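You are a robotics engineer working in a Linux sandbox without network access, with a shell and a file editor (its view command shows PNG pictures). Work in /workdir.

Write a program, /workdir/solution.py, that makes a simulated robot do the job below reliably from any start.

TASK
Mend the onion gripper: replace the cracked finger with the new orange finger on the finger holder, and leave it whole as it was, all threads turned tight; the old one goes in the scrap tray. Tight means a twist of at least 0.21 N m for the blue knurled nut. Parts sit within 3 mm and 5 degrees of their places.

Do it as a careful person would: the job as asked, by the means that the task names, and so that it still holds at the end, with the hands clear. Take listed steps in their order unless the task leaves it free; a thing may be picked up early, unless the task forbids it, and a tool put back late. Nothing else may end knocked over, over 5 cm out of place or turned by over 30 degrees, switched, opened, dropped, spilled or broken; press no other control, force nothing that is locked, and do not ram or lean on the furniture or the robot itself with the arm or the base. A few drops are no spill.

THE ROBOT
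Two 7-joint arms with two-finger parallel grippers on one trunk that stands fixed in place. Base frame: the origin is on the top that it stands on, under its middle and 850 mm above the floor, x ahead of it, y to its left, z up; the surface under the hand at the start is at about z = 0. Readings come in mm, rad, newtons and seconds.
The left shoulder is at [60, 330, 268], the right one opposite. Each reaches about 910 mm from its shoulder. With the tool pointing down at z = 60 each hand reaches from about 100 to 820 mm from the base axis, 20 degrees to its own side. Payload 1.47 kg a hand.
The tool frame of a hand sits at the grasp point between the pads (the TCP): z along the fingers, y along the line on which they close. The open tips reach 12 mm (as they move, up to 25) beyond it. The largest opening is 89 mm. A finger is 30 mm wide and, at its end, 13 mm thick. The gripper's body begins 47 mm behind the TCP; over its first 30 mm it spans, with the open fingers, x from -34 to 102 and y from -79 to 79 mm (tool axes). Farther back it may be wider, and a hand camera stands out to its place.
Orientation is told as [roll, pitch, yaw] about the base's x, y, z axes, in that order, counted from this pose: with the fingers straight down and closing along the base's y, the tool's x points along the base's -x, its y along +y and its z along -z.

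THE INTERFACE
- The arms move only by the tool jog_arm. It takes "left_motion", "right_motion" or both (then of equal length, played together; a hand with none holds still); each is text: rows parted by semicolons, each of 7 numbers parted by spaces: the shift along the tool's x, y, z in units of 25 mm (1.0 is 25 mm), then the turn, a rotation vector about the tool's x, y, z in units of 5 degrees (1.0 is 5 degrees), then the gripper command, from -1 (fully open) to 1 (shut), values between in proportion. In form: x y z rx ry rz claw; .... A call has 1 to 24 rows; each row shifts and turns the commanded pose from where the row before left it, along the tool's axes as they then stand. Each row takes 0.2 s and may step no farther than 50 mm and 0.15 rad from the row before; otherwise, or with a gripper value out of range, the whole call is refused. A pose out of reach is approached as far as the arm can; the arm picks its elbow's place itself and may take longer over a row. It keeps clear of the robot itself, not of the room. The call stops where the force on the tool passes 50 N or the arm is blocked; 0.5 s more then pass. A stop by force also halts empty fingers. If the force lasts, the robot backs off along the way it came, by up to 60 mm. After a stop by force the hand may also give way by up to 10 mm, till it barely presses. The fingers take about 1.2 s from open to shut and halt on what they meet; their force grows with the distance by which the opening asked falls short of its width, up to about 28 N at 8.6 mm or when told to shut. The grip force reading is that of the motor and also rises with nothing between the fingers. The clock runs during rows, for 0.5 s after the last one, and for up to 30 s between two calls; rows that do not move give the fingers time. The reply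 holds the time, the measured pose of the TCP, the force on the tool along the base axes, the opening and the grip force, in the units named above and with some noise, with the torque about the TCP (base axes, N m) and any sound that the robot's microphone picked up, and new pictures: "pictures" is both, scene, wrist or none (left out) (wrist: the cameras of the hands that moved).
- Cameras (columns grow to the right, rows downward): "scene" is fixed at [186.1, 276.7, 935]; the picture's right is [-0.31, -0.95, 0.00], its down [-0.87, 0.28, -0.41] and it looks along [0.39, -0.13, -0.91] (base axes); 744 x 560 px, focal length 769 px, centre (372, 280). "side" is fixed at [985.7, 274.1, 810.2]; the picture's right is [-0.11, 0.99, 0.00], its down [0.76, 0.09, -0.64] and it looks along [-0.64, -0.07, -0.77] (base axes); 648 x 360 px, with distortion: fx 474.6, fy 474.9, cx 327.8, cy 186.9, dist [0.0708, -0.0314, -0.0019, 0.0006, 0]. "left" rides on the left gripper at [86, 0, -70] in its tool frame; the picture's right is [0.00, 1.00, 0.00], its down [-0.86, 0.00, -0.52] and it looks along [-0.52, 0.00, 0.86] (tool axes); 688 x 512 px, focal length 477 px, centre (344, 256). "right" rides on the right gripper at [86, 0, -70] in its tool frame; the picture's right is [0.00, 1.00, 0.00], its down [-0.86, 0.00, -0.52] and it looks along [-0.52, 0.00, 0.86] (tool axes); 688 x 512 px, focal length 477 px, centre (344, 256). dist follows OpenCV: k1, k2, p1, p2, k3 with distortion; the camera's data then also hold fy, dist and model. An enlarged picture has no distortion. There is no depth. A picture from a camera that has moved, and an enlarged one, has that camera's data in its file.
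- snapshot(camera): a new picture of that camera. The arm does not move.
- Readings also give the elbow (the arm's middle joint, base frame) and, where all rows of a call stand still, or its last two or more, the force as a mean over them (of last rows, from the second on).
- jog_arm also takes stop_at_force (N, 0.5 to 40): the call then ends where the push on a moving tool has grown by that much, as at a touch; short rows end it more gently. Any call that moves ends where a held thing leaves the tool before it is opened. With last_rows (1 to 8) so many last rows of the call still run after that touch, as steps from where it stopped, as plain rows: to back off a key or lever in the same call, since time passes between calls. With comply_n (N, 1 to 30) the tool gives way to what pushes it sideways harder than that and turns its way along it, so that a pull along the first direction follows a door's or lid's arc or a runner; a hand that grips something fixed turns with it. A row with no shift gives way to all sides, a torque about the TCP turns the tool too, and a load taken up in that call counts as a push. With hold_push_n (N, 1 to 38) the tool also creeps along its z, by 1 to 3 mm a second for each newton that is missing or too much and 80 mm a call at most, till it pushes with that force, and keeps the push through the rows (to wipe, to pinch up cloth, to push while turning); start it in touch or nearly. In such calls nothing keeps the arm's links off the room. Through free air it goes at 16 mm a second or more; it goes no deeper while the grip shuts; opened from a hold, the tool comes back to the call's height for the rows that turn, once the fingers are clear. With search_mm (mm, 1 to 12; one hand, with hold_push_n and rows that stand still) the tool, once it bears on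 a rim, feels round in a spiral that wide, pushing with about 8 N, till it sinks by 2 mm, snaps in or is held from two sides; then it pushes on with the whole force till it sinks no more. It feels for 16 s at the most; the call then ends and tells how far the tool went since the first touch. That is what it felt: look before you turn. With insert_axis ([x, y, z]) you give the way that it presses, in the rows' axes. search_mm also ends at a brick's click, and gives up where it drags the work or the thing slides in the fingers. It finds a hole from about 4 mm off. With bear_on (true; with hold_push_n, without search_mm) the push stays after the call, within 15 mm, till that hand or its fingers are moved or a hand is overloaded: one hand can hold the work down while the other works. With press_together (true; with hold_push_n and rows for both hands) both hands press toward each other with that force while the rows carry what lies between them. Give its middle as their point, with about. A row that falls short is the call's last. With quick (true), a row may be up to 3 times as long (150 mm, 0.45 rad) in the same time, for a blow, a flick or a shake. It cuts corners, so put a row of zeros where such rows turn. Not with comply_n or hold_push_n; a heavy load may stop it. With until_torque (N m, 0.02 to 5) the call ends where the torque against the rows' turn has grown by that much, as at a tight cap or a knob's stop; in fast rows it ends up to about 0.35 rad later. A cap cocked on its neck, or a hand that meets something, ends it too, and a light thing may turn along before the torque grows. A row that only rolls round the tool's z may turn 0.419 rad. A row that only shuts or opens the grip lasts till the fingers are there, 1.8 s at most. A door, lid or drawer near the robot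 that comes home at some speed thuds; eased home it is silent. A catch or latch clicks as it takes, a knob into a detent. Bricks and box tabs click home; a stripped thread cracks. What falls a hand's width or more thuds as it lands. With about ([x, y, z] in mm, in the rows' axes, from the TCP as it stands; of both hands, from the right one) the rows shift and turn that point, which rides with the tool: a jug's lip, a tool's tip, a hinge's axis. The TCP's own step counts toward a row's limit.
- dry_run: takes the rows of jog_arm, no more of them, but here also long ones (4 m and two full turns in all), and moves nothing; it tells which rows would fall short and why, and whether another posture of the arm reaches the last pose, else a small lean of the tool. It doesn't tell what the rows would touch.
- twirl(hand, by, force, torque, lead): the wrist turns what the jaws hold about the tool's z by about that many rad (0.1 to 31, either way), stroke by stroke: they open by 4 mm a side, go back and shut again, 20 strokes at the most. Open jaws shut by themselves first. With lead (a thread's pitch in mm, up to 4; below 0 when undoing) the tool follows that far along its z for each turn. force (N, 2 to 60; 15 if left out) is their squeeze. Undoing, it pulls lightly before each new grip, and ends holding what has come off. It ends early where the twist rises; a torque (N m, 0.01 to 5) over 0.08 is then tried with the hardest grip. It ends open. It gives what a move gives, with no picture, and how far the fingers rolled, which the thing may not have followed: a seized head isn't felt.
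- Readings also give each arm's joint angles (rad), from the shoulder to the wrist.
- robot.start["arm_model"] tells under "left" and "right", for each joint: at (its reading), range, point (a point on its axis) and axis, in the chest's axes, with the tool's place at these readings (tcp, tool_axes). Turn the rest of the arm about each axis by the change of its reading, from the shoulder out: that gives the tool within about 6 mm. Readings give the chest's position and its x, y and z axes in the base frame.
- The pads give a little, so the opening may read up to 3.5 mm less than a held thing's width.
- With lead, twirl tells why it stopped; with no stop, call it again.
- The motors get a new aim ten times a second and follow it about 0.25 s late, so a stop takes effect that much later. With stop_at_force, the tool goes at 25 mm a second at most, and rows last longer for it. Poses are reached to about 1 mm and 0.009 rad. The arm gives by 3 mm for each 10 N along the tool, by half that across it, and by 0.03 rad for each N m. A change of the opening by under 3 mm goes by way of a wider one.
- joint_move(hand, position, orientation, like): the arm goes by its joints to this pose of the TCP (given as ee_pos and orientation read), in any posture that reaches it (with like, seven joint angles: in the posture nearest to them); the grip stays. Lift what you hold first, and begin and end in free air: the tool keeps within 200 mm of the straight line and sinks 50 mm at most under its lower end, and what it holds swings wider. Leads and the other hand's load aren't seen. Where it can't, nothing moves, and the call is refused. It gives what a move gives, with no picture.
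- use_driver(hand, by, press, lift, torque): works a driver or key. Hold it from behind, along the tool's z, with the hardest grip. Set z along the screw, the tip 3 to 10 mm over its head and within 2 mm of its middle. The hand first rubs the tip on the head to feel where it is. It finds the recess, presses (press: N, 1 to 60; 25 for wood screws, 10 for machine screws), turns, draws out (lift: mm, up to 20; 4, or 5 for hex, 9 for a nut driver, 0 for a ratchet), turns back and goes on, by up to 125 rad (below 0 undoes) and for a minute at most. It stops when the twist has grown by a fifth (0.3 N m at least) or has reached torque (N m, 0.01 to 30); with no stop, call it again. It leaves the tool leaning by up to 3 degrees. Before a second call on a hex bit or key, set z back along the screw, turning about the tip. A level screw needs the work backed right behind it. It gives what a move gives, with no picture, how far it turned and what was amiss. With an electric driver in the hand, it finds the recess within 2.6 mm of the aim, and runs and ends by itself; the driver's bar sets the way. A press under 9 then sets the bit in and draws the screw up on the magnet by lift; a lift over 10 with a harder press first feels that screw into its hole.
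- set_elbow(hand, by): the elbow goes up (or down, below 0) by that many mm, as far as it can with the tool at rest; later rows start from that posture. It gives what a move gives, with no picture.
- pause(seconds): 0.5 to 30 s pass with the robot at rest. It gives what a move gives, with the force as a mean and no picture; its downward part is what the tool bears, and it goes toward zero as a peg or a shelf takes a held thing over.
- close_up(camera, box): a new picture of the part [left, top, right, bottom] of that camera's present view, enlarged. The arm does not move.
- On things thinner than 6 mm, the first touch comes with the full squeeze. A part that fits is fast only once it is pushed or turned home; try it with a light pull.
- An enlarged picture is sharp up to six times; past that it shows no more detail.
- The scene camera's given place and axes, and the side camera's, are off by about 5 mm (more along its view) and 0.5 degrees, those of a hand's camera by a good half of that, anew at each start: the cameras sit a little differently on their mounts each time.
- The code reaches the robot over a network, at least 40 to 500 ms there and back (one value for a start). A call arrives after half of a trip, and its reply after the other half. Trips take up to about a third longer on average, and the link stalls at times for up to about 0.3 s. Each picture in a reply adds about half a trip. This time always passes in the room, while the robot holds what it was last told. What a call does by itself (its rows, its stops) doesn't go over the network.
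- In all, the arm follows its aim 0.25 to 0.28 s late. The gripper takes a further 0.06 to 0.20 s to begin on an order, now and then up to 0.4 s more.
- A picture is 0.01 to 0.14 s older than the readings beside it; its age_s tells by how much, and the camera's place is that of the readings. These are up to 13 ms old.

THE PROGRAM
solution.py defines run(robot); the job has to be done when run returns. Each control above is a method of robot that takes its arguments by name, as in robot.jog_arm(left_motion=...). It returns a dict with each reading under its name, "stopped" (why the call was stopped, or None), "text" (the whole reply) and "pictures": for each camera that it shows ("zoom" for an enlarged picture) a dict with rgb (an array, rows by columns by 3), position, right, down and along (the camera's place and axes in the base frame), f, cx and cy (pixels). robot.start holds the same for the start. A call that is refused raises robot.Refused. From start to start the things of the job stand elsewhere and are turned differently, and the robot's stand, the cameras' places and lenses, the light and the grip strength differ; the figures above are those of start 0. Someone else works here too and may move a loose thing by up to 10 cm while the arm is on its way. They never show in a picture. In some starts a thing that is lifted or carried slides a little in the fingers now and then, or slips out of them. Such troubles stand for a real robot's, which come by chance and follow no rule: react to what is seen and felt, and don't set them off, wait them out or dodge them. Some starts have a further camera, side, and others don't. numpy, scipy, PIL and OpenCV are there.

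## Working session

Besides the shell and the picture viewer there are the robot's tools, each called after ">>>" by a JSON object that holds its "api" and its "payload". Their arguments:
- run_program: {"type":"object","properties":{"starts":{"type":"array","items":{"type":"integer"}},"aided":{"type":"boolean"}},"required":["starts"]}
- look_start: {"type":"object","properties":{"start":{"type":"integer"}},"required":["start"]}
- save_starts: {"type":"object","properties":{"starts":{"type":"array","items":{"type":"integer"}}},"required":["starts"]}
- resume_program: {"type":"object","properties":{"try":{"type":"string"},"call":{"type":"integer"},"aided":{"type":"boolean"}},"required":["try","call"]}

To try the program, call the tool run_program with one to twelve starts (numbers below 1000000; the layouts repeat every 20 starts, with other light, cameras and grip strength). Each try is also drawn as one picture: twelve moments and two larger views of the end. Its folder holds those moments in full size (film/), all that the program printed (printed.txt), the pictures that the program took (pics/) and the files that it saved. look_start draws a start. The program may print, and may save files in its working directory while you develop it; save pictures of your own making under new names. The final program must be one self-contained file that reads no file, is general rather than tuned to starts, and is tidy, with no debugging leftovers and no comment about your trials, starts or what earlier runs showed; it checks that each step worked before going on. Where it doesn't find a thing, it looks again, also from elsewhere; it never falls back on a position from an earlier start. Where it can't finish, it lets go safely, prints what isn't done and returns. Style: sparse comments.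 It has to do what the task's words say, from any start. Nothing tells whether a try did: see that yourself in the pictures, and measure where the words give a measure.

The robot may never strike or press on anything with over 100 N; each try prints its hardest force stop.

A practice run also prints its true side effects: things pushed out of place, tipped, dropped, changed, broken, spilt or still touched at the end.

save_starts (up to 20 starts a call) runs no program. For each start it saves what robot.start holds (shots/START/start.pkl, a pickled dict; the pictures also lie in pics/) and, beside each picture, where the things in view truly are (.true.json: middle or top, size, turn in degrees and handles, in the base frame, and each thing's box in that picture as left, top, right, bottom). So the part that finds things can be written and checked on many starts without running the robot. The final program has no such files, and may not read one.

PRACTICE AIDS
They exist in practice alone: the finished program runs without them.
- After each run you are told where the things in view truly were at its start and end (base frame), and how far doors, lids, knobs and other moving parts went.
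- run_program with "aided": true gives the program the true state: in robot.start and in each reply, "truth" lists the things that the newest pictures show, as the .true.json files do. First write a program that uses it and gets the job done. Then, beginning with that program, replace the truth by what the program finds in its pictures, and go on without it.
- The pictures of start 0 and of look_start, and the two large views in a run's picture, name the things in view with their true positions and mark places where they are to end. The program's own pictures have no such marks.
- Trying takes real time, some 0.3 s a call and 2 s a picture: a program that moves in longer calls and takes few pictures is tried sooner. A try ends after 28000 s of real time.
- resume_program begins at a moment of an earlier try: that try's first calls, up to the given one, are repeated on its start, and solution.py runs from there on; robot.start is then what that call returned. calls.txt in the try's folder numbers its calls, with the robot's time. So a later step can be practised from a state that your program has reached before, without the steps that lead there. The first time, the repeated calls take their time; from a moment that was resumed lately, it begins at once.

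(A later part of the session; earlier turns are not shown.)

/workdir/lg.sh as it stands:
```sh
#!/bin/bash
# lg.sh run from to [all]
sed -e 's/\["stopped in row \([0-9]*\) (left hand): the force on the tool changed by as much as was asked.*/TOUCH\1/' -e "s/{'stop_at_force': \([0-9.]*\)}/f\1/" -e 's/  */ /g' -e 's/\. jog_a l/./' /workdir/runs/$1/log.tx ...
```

```bash
cd /workdir && for s in 7 8 9 10 11 12 13 15; do echo "== $s"; grep -h "FORCED\|left the tool\|Trace\|leant" runs/017_start$s/log.txt | cut -c1-100; done; ./lg.sh 017_start8 95 187 160 | grep -v " \. " | head -40; ./lg.sh 017_start9 235 260 160 | grep -v " \. ";  ./lg.sh 017_start10 130 290 160 | grep -v " \. "
```

```text
== 7
 198.7 #117    FORCED DROP of cover
 472.5 #270       FORCED DROP of nut
== 8
 176.8 #100    FORCED DROP of nut
 372.0 #180  Traceback (most recent call last):
== 9
 175.9 #100    FORCED DROP of nut
== 10
 215.9 #126    FORCED DROP of cover
== 11
 244.0 #117    FORCED DROP of cover
 428.1 #198     FORCED DROP of cracked finger
== 12
 431.0 #259       FORCED DROP of nut
== 13
 378.8 #216    FORCED DROP of cover
== 15
 184.8 #100    FORCED DROP of nut
 176.8 #97 > set_aside
 176.8 #98 check_hold share 0.91 held [-0.2 -0.3 -27.2 y122 l0.2] nut [561.6 381.8 157.2 y71 l0.1] err [-0.4 -0.2 0.2] true yaw -68.0 tilt 0
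 176.8 #100 FORCED DROP of nut
 182.8 #101 PRINT Looking again: the nut slipped out of the jaws.
 184.5 #102 > find nut
 189.7 #106 measure share 0.00 False nut [484.4 272.7 0.0 y78 l0.0] err [38.4 7.7 -0. ] true yaw -92.0 tilt 180
 189.7 #106 > search nut
 205.4 #112 measure share 1.00 True nut [445.8 265.4 15.5 y78 l180.0] err [-0.2 0.4 -0.5] true yaw -92.0 tilt 180
 205.4 #112 spot share 1.00 True nut [445.8 265.4 15.5 y78 l180.0] err [-0.2 0.4 -0.5] true yaw -92.0 tilt 180
 205.4 #112 > pick nut
 224.3 #119 refit share 0.80 True nut [445.4 265.6 15.5 y78 l180.0] err [-0.6 0.6 -0.5] true yaw -92.0 tilt 180
 234.4 #124 > set_aside
 234.4 #125 check_hold share 0.96 held [3.7 -0.3 -16.3 y-90 l125.2] nut [405.2 274.3 50.0 y78 l180.0] err [-0.8 0.3 0. ] true yaw -92.0 tilt 180
 244.8 #130 check_hold share 0.89 held [3.7 0.1 -17.2 y-90 l125.2] nut [468.2 229.8 189.6 y-11 l89.4] err [-0.2 0.7 -0.3] true yaw 168.0 tilt 87
 259.1 #135 > find nut
 265.6 #139 measure share 1.00 True nut [468.7 230.1 14.4 y-9 l90.0] err [ 0.1 -0. -0.6] true yaw 170.0 tilt 90
 265.6 #139 > pick nut
 280.1 #145 refit share 0.96 True nut [468.4 230.2 14.4 y-11 l90.0] err [-0.1 0.1 -0.6] true yaw 170.0 tilt 90
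 290.2 #150 > set_aside
 290.2 #151 check_hold share 0.93 held [-9.8 0.2 -15.2 y-90 l90.0] nut [469.1 230.1 68.7 y-11 l90.0] err [-0.4 -0. -0.3] true yaw 169.0 tilt 90
 297.7 #155 check_hold share 0.91 held [-9.8 0.1 -15.5 y-90 l90.0] nut [466.4 230.8 185.4 y-29 l54.1] err [0.6 0.4 0.1] true yaw 143.0 tilt 54
 312.1 #160 > find nut
 318.5 #164 measure share 0.51 False nut [466.4 230.7 10.8 y-29 l54.1] err [ 7.5 14.4 7.5] true yaw 136.0 tilt 0
 318.5 #164 > search nut
 335.1 #170 measure share 0.99 True nut [462.0 222.1 0.0 y-25 l0.0] err [-0. 0.1 -0. ] true yaw 136.0 tilt 0
 335.1 #170 spot share 0.99 True nut [462.0 222.1 0.0 y-25 l0.0] err [-0. 0.1 -0. ] true yaw 136.0 tilt 0
 335.1 #170 > carry cover
 335.1 #170 > pick cover
 335.1 #171 > locate onion gripper
 341.9 #173 refit share 0.47 False onion gripper [562.3 381.7 0.0 y72 l0.0] err [-0.2 0.1 -0.5] true yaw 162.0 tilt 0
 341.9 #173 spot share 0.16 False onion gripper [562.3 381.7 0.0 y72 l0.0] err [-0.2 0.1 -0.5] true yaw 162.0 tilt 0
 341.9 #173 > search onion gripper
 348.9 #175 spot share 0.18 False onion gripper [562.3 381.7 0.0 y72 l0.0] err [-0.2 0.1 -0.5] true yaw 162.0 tilt 0
 361.5 #178 spot share 0.67 True onion gripper [564.5 382.2 0.0 y72 l0.0] err [ 2.2 0.6 -0.5] true yaw 162.0 tilt 0
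 372.0 #180 refit share 0.00 False onion gripper [564.5 382.2 0.0 y72 l0.0] err [ 2.2 0.6 -0.5] true yaw 162.0 tilt 0
 372.0 #180 Traceback (most recent call last):
 376.1 #183 TRUTH [('onion gripper', [557.0, 365.0, 77.0], 162.0, 0), ('orange finger', [552.0, 349.0, 76.0], 162.0, 0), ('orange finger', [595.0, 371.0, 76.0],
 383.2 #186 TRUTH [('onion gripper', [557.0, 365.0, 77.0], 162.0, 0), ('orange finger', [552.0, 349.0, 76.0], 162.0, 0), ('orange finger', [595.0, 371.0, 76.0],
 420.5 #235 check_hold share 0.94 held [0.0 -0.5 -32.0 y-180 l1.9] cover [512.7 371.3 171.9 y77 l0.7] err [-0.3 0.2 0.4] true yaw 168.0 tilt 1
 420.5 #235 refit share 0.91 True onion gripper [511.9 371.5 0.0 y77 l0.0] err [-0.1 0.5 -0.5] true yaw 167.0 tilt 0
 433.9 #243 > find cover
 439.1 #247 refit share 0.72 True onion gripper [511.6 371.1 0.0 y77 l0.0] err [-0.4 0.1 -0.5] true yaw 167.0 tilt 0
 439.1 #247 measure share 0.98 True cover [511.4 371.1 124.0 y77 l0.3] err [-0.6 0.1 -0.5] true yaw 168.0 tilt 0
 439.1 #247 > carry nut
 439.1 #247 > pick nut
 439.1 #248 dry: left hand would fall short: row 2 (row 2: the arm is stretched; short by 4.0 mm and 0.035 rad; another posture of the arm reaches the last pose
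 439.1 #249 dry: left hand would fall short: row 2, 3 (row 2: the arm is stretched; short by 6.0 mm and 0.052 rad; another posture of the arm reaches the last p
 439.1 #250 dry: left hand would fall short: row 6, 7 (row 6: the arm is stretched; short by 14.0 mm and 0.454 rad; no clear posture reaches the last pose from 
 439.1 #251 dry: left hand would fall short: row 6, 7 (row 6: the arm is stretched; short by 17.0 mm and 0.576 rad; no clear posture reaches the last pose from 
 439.1 #252 dry: left hand would fall short: row 6, 7 (row 6: the arm is stretched; short by 19.0 mm and 0.698 rad; no clear posture reaches the last pose from 
 439.1 #252 PRINT Stopped: there is no room to take the nut. Not done: screw the nut on, tighten the nut.
 439.1 #252 > give_up
 449.4 #257 TRUTH [('onion gripper', [508.0, 354.0, 77.0], 167.0, 0), ('orange finger', [504.0, 338.0, 76.0], 167.0, 0), ('orange finger', [545.0, 363.0, 76.0],
 456.6 #260 TRUTH [('onion gripper', [508.0, 354.0, 77.0], 167.0, 0), ('orange finger', [504.0, 338.0, 76.0], 167.0, 0), ('orange finger', [545.0, 363.0, 76.0],
 228.7 #132 measure share 0.16 False cover [599.9 290.7 0.0 y75 l0.0] err [-14.1 18.7 -33.5] true yaw 178.0 tilt 78
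 228.7 #132 > search cover
 245.3 #139 measure share 0.13 False cover [232.5 -17.4 -3.4 y74 l7.7] err [-382.2 -288.5 -37. ] true yaw 178.0 tilt 78
 245.3 #139 spot share 0.13 False cover [599.9 290.7 0.0 y75 l0.0] err [-14.1 18.7 -33.5] true yaw 178.0 tilt 78
 250.0 #141 spot share 0.51 False cover [599.9 290.7 0.0 y75 l0.0] err [-14.1 18.7 -33.5] true yaw 178.0 tilt 78
 257.8 #143 spot share 0.39 False cover [599.9 290.7 0.0 y75 l0.0] err [-14.1 18.7 -33.5] true yaw 178.0 tilt 78
 276.3 #150 measure share 0.30 False cover [767.6 516.1 21.0 y75 l167.9] err [153.6 242.3 -29.4] true yaw 178.0 tilt 78
 282.5 #154 measure share 0.30 False cover [778.1 533.2 5.2 y74 l10.6] err [163.8 262.7 -28.5] true yaw 178.0 tilt 78
 282.5 #154 spot share 0.30 False cover [599.9 290.7 0.0 y75 l0.0] err [-14.1 18.7 -33.5] true yaw 178.0 tilt 78
 289.6 #157 spot share 0.27 False cover [599.9 290.7 0.0 y75 l0.0] err [-14.1 18.7 -33.5] true yaw 178.0 tilt 78
 298.4 #160 spot share 0.97 False cover [599.9 290.7 0.0 y75 l0.0] err [-14.1 18.7 -33.5] true yaw 178.0 tilt 78
 305.7 #162 spot share 0.27 False cover [599.9 290.7 0.0 y75 l0.0] err [-14.1 18.7 -33.5] true yaw 178.0 tilt 78
 322.2 #169 measure share 0.57 False cover [846.2 641.3 -6.5 y75 l16.1] err [232. 371.7 -40.3] true yaw 178.0 tilt 78
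 322.2 #169 spot share 0.57 False cover [599.9 290.7 0.0 y75 l0.0] err [-14.1 18.7 -33.5] true yaw 178.0 tilt 78
 333.1 #175 measure share 0.56 False cover [242.9 417.4 -0.2 y76 l7.9] err [-370.1 145.9 -33.8] true yaw 178.0 tilt 78
 338.5 #179 measure share 0.49 False cover [249.0 420.1 16.2 y75 l174.7] err [-365.8 147.9 -34.3] true yaw 178.0 tilt 78
 338.5 #179 spot share 0.49 False cover [599.9 290.7 0.0 y75 l0.0] err [-14.1 18.7 -33.5] true yaw 178.0 tilt 78
 351.9 #185 measure share 0.42 False cover [247.4 439.7 -1.9 y69 l6.2] err [-365.7 167.3 -35.4] true yaw 178.0 tilt 78
 357.4 #189 measure share 0.38 False cover [252.8 429.0 16.5 y71 l173.7] err [-362.1 157.2 -34. ] true yaw 178.0 tilt 78
 357.4 #189 spot share 0.38 False cover [599.9 290.7 0.0 y75 l0.0] err [-14.1 18.7 -33.5] true yaw 178.0 tilt 78
 367.9 #195 measure share 1.00 True cover [214.1 -328.6 -11.9 y73 l19.7] err [-397.2 -599.8 -45.9] true yaw 178.0 tilt 78
 367.9 #195 spot share 1.00 True cover [214.1 -328.6 -11.9 y73 l19.7] err [-397.2 -599.8 -45.9] true yaw 178.0 tilt 78
 367.9 #195 > pick cover
 367.9 #196 dry: left hand would fall short: row 5, 6 (row 5: joint 7 at its end (1 is at the shoulder); short by 5.0 mm and 0.367 rad; another posture of the a
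 382.2 #203 refit share 0.00 False cover [214.1 -328.6 -11.9 y73 l19.7] err [-397.2 -599.8 -45.9] true yaw 178.0 tilt 78
 382.2 #203 > find cover
 388.2 #207 measure share 0.56 False cover [214.1 -328.6 -11.9 y73 l19.7] err [-397.2 -599.8 -45.9] true yaw 178.0 tilt 78
 388.2 #207 > search cover
 393.7 #213 measure share 1.00 True cover [215.2 -325.9 -11.4 y70 l17.8] err [-396.3 -597.4 -45.3] true yaw 178.0 tilt 78
 393.7 #213 spot share 1.00 True cover [215.2 -325.9 -11.4 y70 l17.8] err [-396.3 -597.4 -45.3] true yaw 178.0 tilt 78
 393.7 #214 dry: left hand would fall short: row 1, 2, 3, 4, 5, 6 (row 1: the arm would meet the other arm; short by 9.0 mm and 0.0 rad; another posture of the 
 393.7 #215 dry: left hand would fall short: row 1 (row 1: the arm would meet the other arm; short by 7.0 mm and 0.0 rad; another posture of the arm reaches the
 393.7 #216 dry: left hand would fall short: row 1, 2, 3, 4, 5 (row 1: the arm would meet the other arm; short by 7.0 mm and 0.0 rad; another posture of the arm
 393.7 #217 dry: left hand would fall short: row 1 (row 1: the arm would meet the other arm; short by 9.0 mm and 0.0 rad; another posture of the arm reaches the
 393.7 #218 dry: left hand would fall short: row 1 (row 1: the arm would meet the other arm; short by 9.0 mm and 0.0 rad; another posture of the arm reaches the
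 393.7 #219 dry: left hand would fall short: row 1 (row 1: the arm would meet the other arm; short by 8.0 mm and 0.0 rad; another posture of the arm reaches the
 393.7 #220 dry: left hand would fall short: row 1 (row 1: the arm would meet the other arm; short by 7.0 mm and 0.0 rad; another posture of the arm reaches the
 393.7 #221 dry: left hand would fall short: row 1 (row 1: the arm would meet the other arm; short by 8.0 mm and 0.0 rad; another posture of the arm reaches the
 393.7 #222 dry: left hand would fall short: row 1 (row 1: the arm would meet the other arm; short by 8.0 mm and 0.0 rad; another posture of the arm reaches the
 393.7 #223 dry: left hand would fall short: row 1 (row 1: the arm would meet the other arm; short by 9.0 mm and 0.0 rad; another posture of the arm reaches the
 393.7 #224 dry: left hand would fall short: row 1 (row 1: the arm would meet the other arm; short by 8.0 mm and 0.0 rad; another posture of the arm reaches the
 393.7 #225 dry: left hand would fall short: row 1 (row 1: the arm would meet the other arm; short by 8.0 mm and 0.0 rad; another posture of the arm reaches the
 393.7 #226 dry: left hand would fall short: row 1 (row 1: the arm would meet the other arm; short by 6.0 mm and 0.0 rad; another posture of the arm reaches the
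 393.7 #227 dry: left hand would fall short: row 1 (row 1: the arm would meet the other arm; short by 5.0 mm and 0.0 rad; another posture of the arm reaches the
 393.7 #228 dry: left hand would fall short: row 1 (row 1: the arm would meet the other arm; short by 4.0 mm and 0.0 rad; another posture of the arm reaches the
 393.7 #229 dry: left hand would fall short: row 1 (row 1: the arm would meet the other arm; short by 5.0 mm and 0.0 rad; another posture of the arm reaches the
 393.7 #230 dry: left hand would fall short: row 1 (row 1: the arm would meet the other arm; short by 6.0 mm and 0.0 rad; another posture of the arm reaches the
 393.7 #231 dry: left hand would fall short: row 1 (row 1: the arm would meet the other arm; short by 7.0 mm and 0.0 rad; another posture of the arm reaches the
 393.7 #232 dry: left hand would fall short: row 1, 2 (row 1: the arm would meet the other arm; short by 8.0 mm and 0.0 rad; another posture of the arm reaches 
 393.7 #233 dry: left hand would fall short: row 1, 2, 3 (row 1: the arm would meet the other arm; short by 8.0 mm and 0.0 rad; another posture of the arm reach
 393.7 #234 dry: left hand would fall short: row 1, 2, 3, 4, 5, 6 (row 1: the arm would meet the other arm; short by 9.0 mm and 0.0 rad; another posture of the 
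 393.7 #235 dry: left hand would fall short: row 1, 2, 3, 4, 5, 6 (row 1: the arm would meet the other arm; short by 9.0 mm and 0.0 rad; another posture of the 
 393.7 #236 dry: left hand would fall short: row 1, 2, 3, 4, 5, 6 (row 1: the arm would meet the other arm; short by 8.0 mm and 0.0 rad; another posture of the 
 393.7 #237 dry: left hand would fall short: row 1, 2, 3, 4, 5, 6 (row 1: the arm would meet the other arm; short by 8.0 mm and 0.0 rad; another posture of the 
 393.7 #238 dry: left hand would fall short: row 1, 2, 3, 4, 5 (row 1: the arm would meet the other arm; short by 6.0 mm and 0.0 rad; another posture of the arm
 393.7 #239 dry: left hand would fall short: row 1, 2, 3, 4, 5 (row 1: the arm would meet the other arm; short by 5.0 mm and 0.0 rad; another posture of the arm
 393.7 #240 dry: left hand would fall short: row 1, 2, 3, 4 (row 1: the arm would meet the other arm; short by 4.0 mm and 0.0 rad; another posture of the arm re
 393.7 #241 dry: left hand would fall short: row 1, 2, 3 (row 1: the arm would meet the other arm; short by 5.0 mm and 0.0 rad; another posture of the arm reach
 393.7 #242 dry: left hand would fall short: row 1, 2, 3 (row 1: the arm would meet the other arm; short by 6.0 mm and 0.0 rad; another posture of the arm reach
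 393.7 #243 dry: left hand would fall short: row 1, 2 (row 1: the arm would meet the other arm; short by 7.0 mm and 0.0 rad; another posture of the arm reaches 
 393.7 #244 dry: left hand would fall short: row 1 (row 1: the arm would meet the other arm; short by 8.0 mm and 0.0 rad; another posture of the arm reaches the
 393.7 #245 dry: left hand would fall short: row 1 (row 1: the arm would meet the other arm; short by 8.0 mm and 0.0 rad; another posture of the arm reaches the
 393.7 #246 dry: left hand would fall short: row 1, 2, 3, 4, 5, 6 (row 1: the arm would meet the other arm; short by 9.0 mm and 0.0 rad; another posture of the 
 393.7 #247 dry: left hand would fall short: row 1 (row 1: the arm would meet the other arm; short by 7.0 mm and 0.0 rad; another posture of the arm reaches the
 393.7 #248 dry: left hand would fall short: row 1, 2, 3, 4, 5 (row 1: the arm would meet the other arm; short by 7.0 mm and 0.0 rad; another posture of the arm
 393.7 #249 dry: left hand would fall short: row 1 (row 1: the arm would meet the other arm; short by 9.0 mm and 0.0 rad; another posture of the arm reaches the
 393.7 #250 dry: left hand would fall short: row 1 (row 1: the arm would meet the other arm; short by 9.0 mm and 0.0 rad; another posture of the arm reaches the
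 393.7 #251 dry: left hand would fall short: row 1 (row 1: the arm would meet the other arm; short by 8.0 mm and 0.0 rad; another posture of the arm reaches the
 393.7 #252 dry: left hand would fall short: row 1 (row 1: the arm would meet the other arm; short by 7.0 mm and 0.0 rad; another posture of the arm reaches the
 393.7 #253 dry: left hand would fall short: row 1 (row 1: the arm would meet the other arm; short by 8.0 mm and 0.0 rad; another posture of the arm reaches the
 393.7 #254 dry: left hand would fall short: row 1 (row 1: the arm would meet the other arm; short by 8.0 mm and 0.0 rad; another posture of the arm reaches the
 393.7 #255 dry: left hand would fall short: row 1 (row 1: the arm would meet the other arm; short by 9.0 mm and 0.0 rad; another posture of the arm reaches the
 393.7 #256 dry: left hand would fall short: row 1 (row 1: the arm would meet the other arm; short by 8.0 mm and 0.0 rad; another posture of the arm reaches the
 393.7 #257 dry: left hand would fall short: row 1 (row 1: the arm would meet the other arm; short by 8.0 mm and 0.0 rad; another posture of the arm reaches the
 393.7 #258 dry: left hand would fall short: row 1 (row 1: the arm would meet the other arm; short by 6.0 mm and 0.0 rad; another posture of the arm reaches the
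 393.7 #259 dry: left hand would fall short: row 1 (row 1: the arm would meet the other arm; short by 5.0 mm and 0.0 rad; another posture of the arm reaches the
 393.7 #260 dry: left hand would fall short: row 1 (row 1: the arm would meet the other arm; short by 4.0 mm and 0.0 rad; another posture of the arm reaches the
 393.7 #261 dry: left hand would fall short: row 1 (row 1: the arm would meet the other arm; short by 5.0 mm and 0.0 rad; another posture of the arm reaches the
 393.7 #262 dry: left hand would fall short: row 1 (row 1: the arm would meet the other arm; short by 6.0 mm and 0.0 rad; another posture of the arm reaches the
 393.7 #263 dry: left hand would fall short: row 1 (row 1: the arm would meet the other arm; short by 7.0 mm and 0.0 rad; another posture of the arm reaches the
 393.7 #264 dry: left hand would fall short: row 1, 2 (row 1: the arm would meet the other arm; short by 8.0 mm and 0.0 rad; another posture of the arm reaches 
 393.7 #265 dry: left hand would fall short: row 1, 2, 3 (row 1: the arm would meet the other arm; short by 8.0 mm and 0.0 rad; another posture of the arm reach
 393.7 #266 dry: left hand would fall short: row 1, 2, 3, 4, 5, 6 (row 1: the arm would meet the other arm; short by 9.0 mm and 0.0 rad; another posture of the 
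 393.7 #267 dry: left hand would fall short: row 1, 2, 3, 4, 5, 6 (row 1: the arm would meet the other arm; short by 8.0 mm and 0.0 rad; another posture of the 
 393.7 #268 dry: left hand would fall short: row 1, 2, 3, 4, 5, 6 (row 1: the arm would meet the other arm; short by 7.0 mm and 0.0 rad; another posture of the 
 393.7 #269 dry: left hand would fall short: row 1, 2, 3, 4, 5, 6 (row 1: the arm would meet the other arm; short by 8.0 mm and 0.0 rad; another posture of the 
 393.7 #270 dry: left hand would fall short: row 1, 2, 3, 4, 5, 6 (row 1: the arm would meet the other arm; short by 8.0 mm and 0.0 rad; another posture of the 
 393.7 #271 dry: left hand would fall short: row 1, 2, 3, 4, 5, 6 (row 1: the arm would meet the other arm; short by 9.0 mm and 0.0 rad; another posture of the 
 393.7 #272 dry: left hand would fall short: row 1, 2, 3, 4, 5, 6 (row 1: the arm would meet the other arm; short by 8.0 mm and 0.0 rad; another posture of the 
 393.7 #273 dry: left hand would fall short: row 1, 2, 3, 4, 5, 6 (row 1: the arm would meet the other arm; short by 8.0 mm and 0.0 rad; another posture of the 
 393.7 #274 dry: left hand would fall short: row 1, 2, 3, 4, 5 (row 1: the arm would meet the other arm; short by 6.0 mm and 0.0 rad; another posture of the arm
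 393.7 #275 dry: left hand would fall short: row 1, 2, 3, 4, 5 (row 1: the arm would meet the other arm; short by 5.0 mm and 0.0 rad; another posture of the arm
 393.7 #276 dry: left hand would fall short: row 1, 2, 3, 4 (row 1: the arm would meet the other arm; short by 4.0 mm and 0.0 rad; another posture of the arm re
 393.7 #277 dry: left hand would fall short: row 1, 2, 3 (row 1: the arm would meet the other arm; short by 5.0 mm and 0.0 rad; another posture of the arm reach
 393.7 #278 dry: left hand would fall short: row 1, 2, 3 (row 1: the arm would meet the other arm; short by 6.0 mm and 0.0 rad; another posture of the arm reach
 393.7 #279 dry: left hand would fall short: row 1, 2 (row 1: the arm would meet the other arm; short by 7.0 mm and 0.0 rad; another posture of the arm reaches 
 393.7 #280 dry: left hand would fall short: row 1 (row 1: the arm would meet the other arm; short by 8.0 mm and 0.0 rad; another posture of the arm reaches the
 393.7 #281 dry: left hand would fall short: row 1 (row 1: the arm would meet the other arm; short by 8.0 mm and 0.0 rad; another posture of the arm reaches the
 393.7 #281 PRINT Stopped: there is no room to take the cover. Not done: take the cover off, find the cracked finger, scrap the cracked finger, fit the new fing
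 393.7 #281 > give_up
 415.5 #286 TRUTH [('onion gripper', [595.0, 353.0, 77.0], 175.0, 0), ('orange finger', [593.0, 336.0, 76.0], 175.0, 0), ('orange finger', [630.0, 367.0, 76.0],
 422.2 #289 TRUTH [('onion gripper', [595.0, 353.0, 77.0], 175.0, 0), ('orange finger', [593.0, 336.0, 76.0], 175.0, 0), ('orange finger', [630.0, 367.0, 76.0],
```

```bash
cd /workdir && wc -l src/*.py && cat src/a_head.py src/b_models.py
```

```text
  146 src/a_head.py
  211 src/b_models.py
  197 src/c_vision.py
  143 src/d_arm.py
  202 src/e_bench.py
  362 src/f_job.py
   99 src/z_debug.py
 1360 total
"""Mend the onion gripper: nut off, cover off, swap the cracked finger, cover on, nut tight.

Lengths are in mm, angles in degrees unless a name says otherwise. A pose is a 4 x 4 matrix.
"""
from collections import namedtuple
from contextlib import suppress
from functools import lru_cache

import cv2
import numpy as np
from scipy.spatial import ConvexHull
from scipy.spatial.transform import Rotation

UP = np.array([0.0, 0.0, 1.0])
TOOL_DOWN = np.diag([-1.0, 1.0, -1.0])


class Trouble(Exception):
    """A step could not be done."""


class Lost(Trouble):
    """A part is not where it should be."""


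# ---------------------------------------------------------------- geometry

def turn(axis, angle):
    return Rotation.from_rotvec(np.radians(angle) * unit(axis)).as_matrix()


def unit(v):
    v = np.asarray(v, float)
    return v / max(np.linalg.norm(v), 1e-9)


def pose(place=(0, 0, 0), axes=None):
    out = np.eye(4)
    out[:3, 3] = place
    if axes is not None:
        out[:3, :3] = axes
    return out


def flat(x, y, z=0.0, yaw=0.0):
    return pose((x, y, z), turn(UP, yaw))


def apply(frame, points):
    return np.asarray(points, float) @ frame[:3, :3].T + frame[:3, 3]


def inverse(frame):
    return np.linalg.inv(frame)


def shifted(frame, by):
    return pose(frame[:3, 3] + by, frame[:3, :3])


def backed(tool, by):
    return shifted(tool, -by * tool[:3, 2])


def nudged(frame, step):
    """The frame moved along and turned about its own axes (mm, degrees)."""
    return frame @ pose(step[:3], Rotation.from_rotvec(np.radians(step[3:6])).as_matrix())


def heading(v):
    return np.degrees(np.arctan2(v[1], v[0]))


def wrap(angle):
    return (angle + 180) % 360 - 180


def angle_between(a, b):
    return np.degrees(np.arccos(np.clip(unit(a) @ unit(b), -1, 1)))


def lean(frame):
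    return angle_between(frame[:3, 2], UP)


def swing(a, b):
    """The least rotation that takes direction a to direction b."""
    axis = np.cross(a, b)
    if np.linalg.norm(axis) < 1e-6:
        axis = np.cross(a, [1.0, 0.3, 0.0])
    return turn(axis, angle_between(a, b))


def downward(place, yaw, tilt=0.0):
    """A tool pose that points down; a tilt above 0 lifts the camera's side."""
    return pose(place, turn(UP, yaw) @ TOOL_DOWN @ turn((0, 1, 0), tilt))


def yaw_of(tool):
    return heading(swing(tool[:3, 2], -UP) @ tool[:3, 1]) - 90


def gap(a, b):
    """The level distance between two frames."""
    return np.linalg.norm(a[:2, 3] - b[:2, 3])


def difference(a, b):
    """The step, as nudged takes it, that leads from frame a to frame b."""
    step = inverse(a) @ b
    return np.r_[step[:3, 3], Rotation.from_matrix(step[:3, :3]).as_rotvec(degrees=True)]


class Solid:
    """A convex piece. With a tint, its outline is looked for in pictures."""

    def __init__(self, points, tint=None):
        hull = ConvexHull(points)
        self.points = np.asarray(points, float)[hull.vertices]
        self.planes = np.unique(np.round(hull.equations, 4), axis=0)
        self.tint, self.top = tint, self.points[:, 2].max()

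    def distance(self, points):
        return (points @ self.planes[:, :3].T + self.planes[:, 3]).max(axis=1)

    def hides(self, eye, points):
        start = self.planes[:, :3] @ eye + self.planes[:, 3]
        rate = (points - eye) @ self.planes[:, :3].T
        cut = -start / np.where(np.abs(rate) < 1e-9, 1e-9, rate)
        enter = np.where(rate < 0, cut, 0).max(axis=1)
        leave = np.where(rate < 0, 1, cut).min(axis=1)
        return (enter < leave) & (enter < 0.995)


def box(x, y, z, tint=None, rounding=0.0):
    corners = np.array([[a, b, c] for a in x for b in y for c in z], float)
    if not rounding:
        return Solid(corners, tint)
    outward = np.sign(corners - corners.mean(axis=0))
    bulge = [unit([a, b, c]) for a in (0, 1) for b in (0, 1) for c in (0, 1) if a or b or c]
    return Solid(np.vstack([corners + outward * rounding * (b - 1) for b in bulge]), tint)


def drum(radius, z, tint=None, sides=48):
    a = np.linspace(0, 2 * np.pi, sides, endpoint=False)
    return Solid(np.vstack([np.c_[radius * np.cos(a), radius * np.sin(a), np.full(sides, h)] for h in z]), tint)


def moved(solids, frame):
    return [Solid(apply(frame, s.points), s.tint) for s in solids]


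def corners(solids):
    return np.vstack([s.points for s in solids])


def skin(solids, spacing=9.0):
    """Points all over the solids."""
    points = [corners(solids)]
    for solid in solids:
        low, high = solid.points.min(axis=0), solid.points.max(axis=0)
        ticks = [np.linspace(a, b, int((b - a) / spacing) + 2) for a, b in zip(low, high)]
        grid = np.stack(np.meshgrid(*ticks), axis=3).reshape(-1, 3)
        depth = solid.distance(grid)
        points.append(grid[(depth < 0.1) & (depth > -spacing / 2)])
    return np.vstack(points)


def lowest(frame, points):
    return apply(frame, points)[:, 2].min()


# ---------------------------------------------------------------- the hand, in the tool's frame

OPEN, CAMERA = 89.2, (86, 0, -70)
WRIST_RING, WRIST_RADIUS = drum(76, (-247, -246), sides=12).points, 90.0


def tip_reach(width):
    """How far the fingertips stand out beyond the TCP."""
    return np.interp(width, (0, 18, 27, 36, 49, 67, 89), (24.6, 25.3, 25.0, 24.4, 23.0, 19.5, 12.0))


def jaws(width):
    tip, inner = tip_reach(width), width / 2
    return [part for s in (-1, 1) for part in (
        box((-15.5, 15.5), (s * (inner - 0.5), s * (inner + 13)), (tip - 62, tip + 0.5)),
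        box((-18, 18), (s * (inner + 8), s * (inner + 34)), (-60, tip - 36)))]


@lru_cache(None)
def hand_points(width):
    """Points on the jaws, and points on the body with its camera."""
    side = max(48, width / 2 + 35)
    body = [box((-34, 34), (-side, side), (-100, -47)), box((30, 104), (-25, 25), (-120, -47)),
            box((-58, 50), (-52, 52), (-200, -85))]
    return skin(jaws(width)), skin(body)


# ---------------------------------------------------------------- the things

# A tint is two weightings of red, green and blue; the lesser sum is high on the piece and low round it.
BLUE, RED = (-0.5, -0.1, 0.35) * 2, (0.3, -0.3, 0.0) * 2
LIGHT, DARK = (0.2, 0.3, 0.2) * 2, (-0.2, -0.3, -0.2) * 2
ORANGE, BROWN = (0.3, 0.0, -0.3, 0.0, 0.6, -0.6), (0.9, -0.1, -0.9, 0.0, 1.8, -1.8)

PALM_TOP, HEAD_TOP, COVER_TOP, LEAD_IN, STUD_TOP = 108.0, 124.0, 141.0, 148.5, 153.0
HOLDER_TOP, TRAY_FLOOR, BLADE, PITCH = 94.0, 4.0, 80.0, 1.25


def finger(tint):
    blade = [[x, side * y, z] for x in (-10, 10) for side in (-1, 1) for y, z in ((7, 0), (7, -10), (1.5, -BLADE))]
    return [box((-14, 14), (-10, 10), (0, 16), tint, 1.5), Solid(blade, tint)]


# Origins: nut and cover under their middles, a finger under its head, the others on the table.
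NUT = [drum(14.4, (4.7, 15.5), BLUE), drum(9, (0, 4.7), BLUE, 16)]
COVER = [drum(43, (0, 4), LIGHT, 96), drum(18, (4, 17), sides=24)]
PALM, FOOT = box((-50, 50), (-50, 50), (98, PALM_TOP), DARK), box((-85, 35), (-65, 65), (0, 14))
STAND = [PALM, FOOT, box((-82, -50), (-12, 12), (10, 110)), drum(4, (PALM_TOP, STUD_TOP), sides=12)]
HOLDER = [box((-30, 30), (-30, 30), (0, 6)), box((-18, 18), (-22, 22), (6, HOLDER_TOP))]
TRAY = [box((-75, 75), (-36, 36), (0, 26), RED, 3)]
TRAY_WALLS = [box((-75, 75), (-36, 36), (0, TRAY_FLOOR)),
              *(box((s * 72, s * 75), (-36, 36), (0, 26)) for s in (-1, 1)),
              *(box((-75, 75), (s * 33, s * 36), (0, 26)) for s in (-1, 1))]
NUT_SEAT, NUT_LOOSE = flat(0, 0, COVER_TOP), flat(0, 0, LEAD_IN)
COVER_SEAT, SPARE_SEAT = flat(0, 0, HEAD_TOP), flat(0, 0, HOLDER_TOP)
SLOTS = [flat(0, 0, 0, a) @ flat(34, 0, PALM_TOP, 90) for a in (0, 90, 180, 270)]

# The jaws close to this width on a piece whose middle is at this height; their tips pass it by depth.
Grip = namedtuple("Grip", "width height depth yaws tilts")
ALL_ROUND = (180, 90, 270, 0, *(a for a in range(0, 360, 10) if a % 90))
NUT_GRIPS = [Grip(29.6, 10, 7.5, ALL_ROUND, (0,)), Grip(29.6, 10, 3, ALL_ROUND, (25, -35, 40, -42, 55, -60)),
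             Grip(29.6, 10, 10, ALL_ROUND, (-90, -125, 137, -140, 145, 180))]
COVER_GRIPS = [Grip(35.8, 10.5, 4.7, ALL_ROUND, (0,)), Grip(85.5, 2, 8, ALL_ROUND, (-125, -140, 180))]
FINGER_GRIPS = [Grip(27.7, 8, 6, (90, 270), (0,)), Grip(27.7, 8, 2, (90, 270), (-32, -45, -58, -84, 84)),
                Grip(19.7, 8, 2, (0, 180), (-32, -45, -58, -84, 84)),
                *(Grip(19.7, height, 8, (90, 270), (-85, 85, -115, 120, 138)) for height in (-30, -64))]


LEVEL_SLACK, STEADY_SLACK, FREE_SLACK = (8, 8, 0, 0, 0, 6), (8, 8, 8, 0, 0, 6), (8, 8, 8, 8, 8, 8)


class Thing:
    """Something on the table. Its seat is its pose in its host's frame, or in the base frame if it has no host."""

    slack = STEADY_SLACK

    def __init__(self, name, solids, blocks=None):
        self.name, self.solids, self.blocks = name, solids, blocks or solids
        self.host, self.seat, self.parts = None, None, []

    @property
    def pose(self):
        return self.seat if self.host is None else self.host.pose @ self.seat

    @property
    def top(self):
        """The middle of its top, in the base frame."""
        points = apply(self.pose, corners(s for s in self.model() if s.tint))
        return np.r_[(points.min(axis=0) + points.max(axis=0))[:2] / 2, points[:, 2].max()]

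    def put(self, seat, host=None):
        if self.host is not None:
            self.host.parts.remove(self)
        self.seat, self.host = seat, host
        if host is not None:
            host.parts.append(self)

    def correct(self, found):
        self.seat = found if self.host is None else inverse(self.host.pose) @ found

    def model(self):
        return self.solids + [s for part in self.parts for s in moved(part.solids, part.seat)]

    def obstacles(self):
        """Its pieces in the base frame, each drawn out down to the table."""
        pieces = [apply(self.pose, s.points) for s in self.blocks]
        return [Solid(np.vstack([p, p * [1, 1, 0]])) for p in pieces]

    def guesses(self):
        """The ways in which it may stand, wherever that is."""
        yaws = range(0, 180, 10) if self.seat is None else heading(self.pose[:, 0]) + np.arange(-40, 41, 10)
        return [flat(0, 0, 0, yaw) for yaw in yaws]


class Part(Thing):
    """A thing that is handled. Rests are its turns when it lies free; homes are the seats that it may fall into."""

    slack, slack_in_jaws, handy_slants = FREE_SLACK, (3, 0.7, 3, 1, 4, 1), (-12, 12)

    def __init__(self, name, solids, grips, rests, lift):
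        super().__init__(name, solids)
        self.grips, self.lift, self.homes = grips, lift, []
        self.rests = [pose(-lowest(pose(axes=r), corners(solids)) * UP, r) for r in rests]

    @property
    def bottom(self):
        return lowest(self.pose, corners(self.solids))

    @property
    def fallen(self):
        """Its pose if it rested on the table right below where it is."""
        return flat(*self.top[:2], 0, heading(self.pose[:, 0])) @ self.rests[0]

    def guesses(self):
        return [flat(0, 0, level, yaw) @ rest for level in (0, HEAD_TOP - 6) for rest in self.rests for yaw in range(0, 360, 12)]

    def likenesses(self):
        """Poses that look much like its own."""
        return [self.pose]

    def grasps(self):
        """Tool poses and widths for taking it, the straightest first."""
        found, floor = [], self.bottom + 1.5
        for grip in self.grips:
            tips = corners(jaws(grip.width))
            back = pose((0, 0, grip.depth - tip_reach(grip.width)))
            for tilt in grip.tilts:
                for yaw in grip.yaws:
                    tool = self.pose @ downward((0, 0, grip.height), yaw, tilt) @ back
                    if abs(tool[2, 1]) < (0.5 if tilt == 0 else 0.13) and tool[2, 2] < -0.53 and (self.host is None or tilt == 0):
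                        found.append((abs(tilt), shifted(tool, max(floor - lowest(tool, tips), 0) * UP), grip.width))
        return [(tool, width) for _, tool, width in sorted(found, key=lambda f: f[0])]


class Finger(Part):
    handy_slants = (-65, 12)

    def __init__(self, name):
        super().__init__(name, finger(ORANGE), FINGER_GRIPS, [turn((1, 0, 0), 84), turn((0, 1, 0), 87)], BLADE + 15)


class RoundPart(Part):
    def __init__(self, name, solids, grips, rests, lift):
        super().__init__(name, solids, grips, [turn((1, 0, 0), angle) for angle in rests], lift)

    def correct(self, found):
        """Its outline doesn't show its turn about its own axis."""
        if angle_between(self.pose[:, 2], found[:, 2]) < 20:
            found = pose(found[:3, 3], swing(self.pose[:3, 2], found[:3, 2]) @ self.pose[:3, :3])
        super().correct(found)

    def guesses(self, levels=(0, HEAD_TOP)):
        return [flat(0, 0, level, heading(self.pose[:, 0]) + yaw) @ rest for level in levels for rest in self.rests
                for yaw in range(0, 360, 360 if abs(rest[2, 2]) > 0.9 else 20)]

    def likenesses(self):
        middle = self.solids[0].points.mean(axis=0)
        others = self.guesses((0,)) if self.host is None else []
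        return [self.pose] + [shifted(other, apply(self.pose, middle) - apply(other, middle)) for other in others]


class Nut(RoundPart):
    """Its outline is too round to show a tilt."""

    slack, slack_in_jaws = STEADY_SLACK, (0, 0.7, 3, 0, 0, 0)
```

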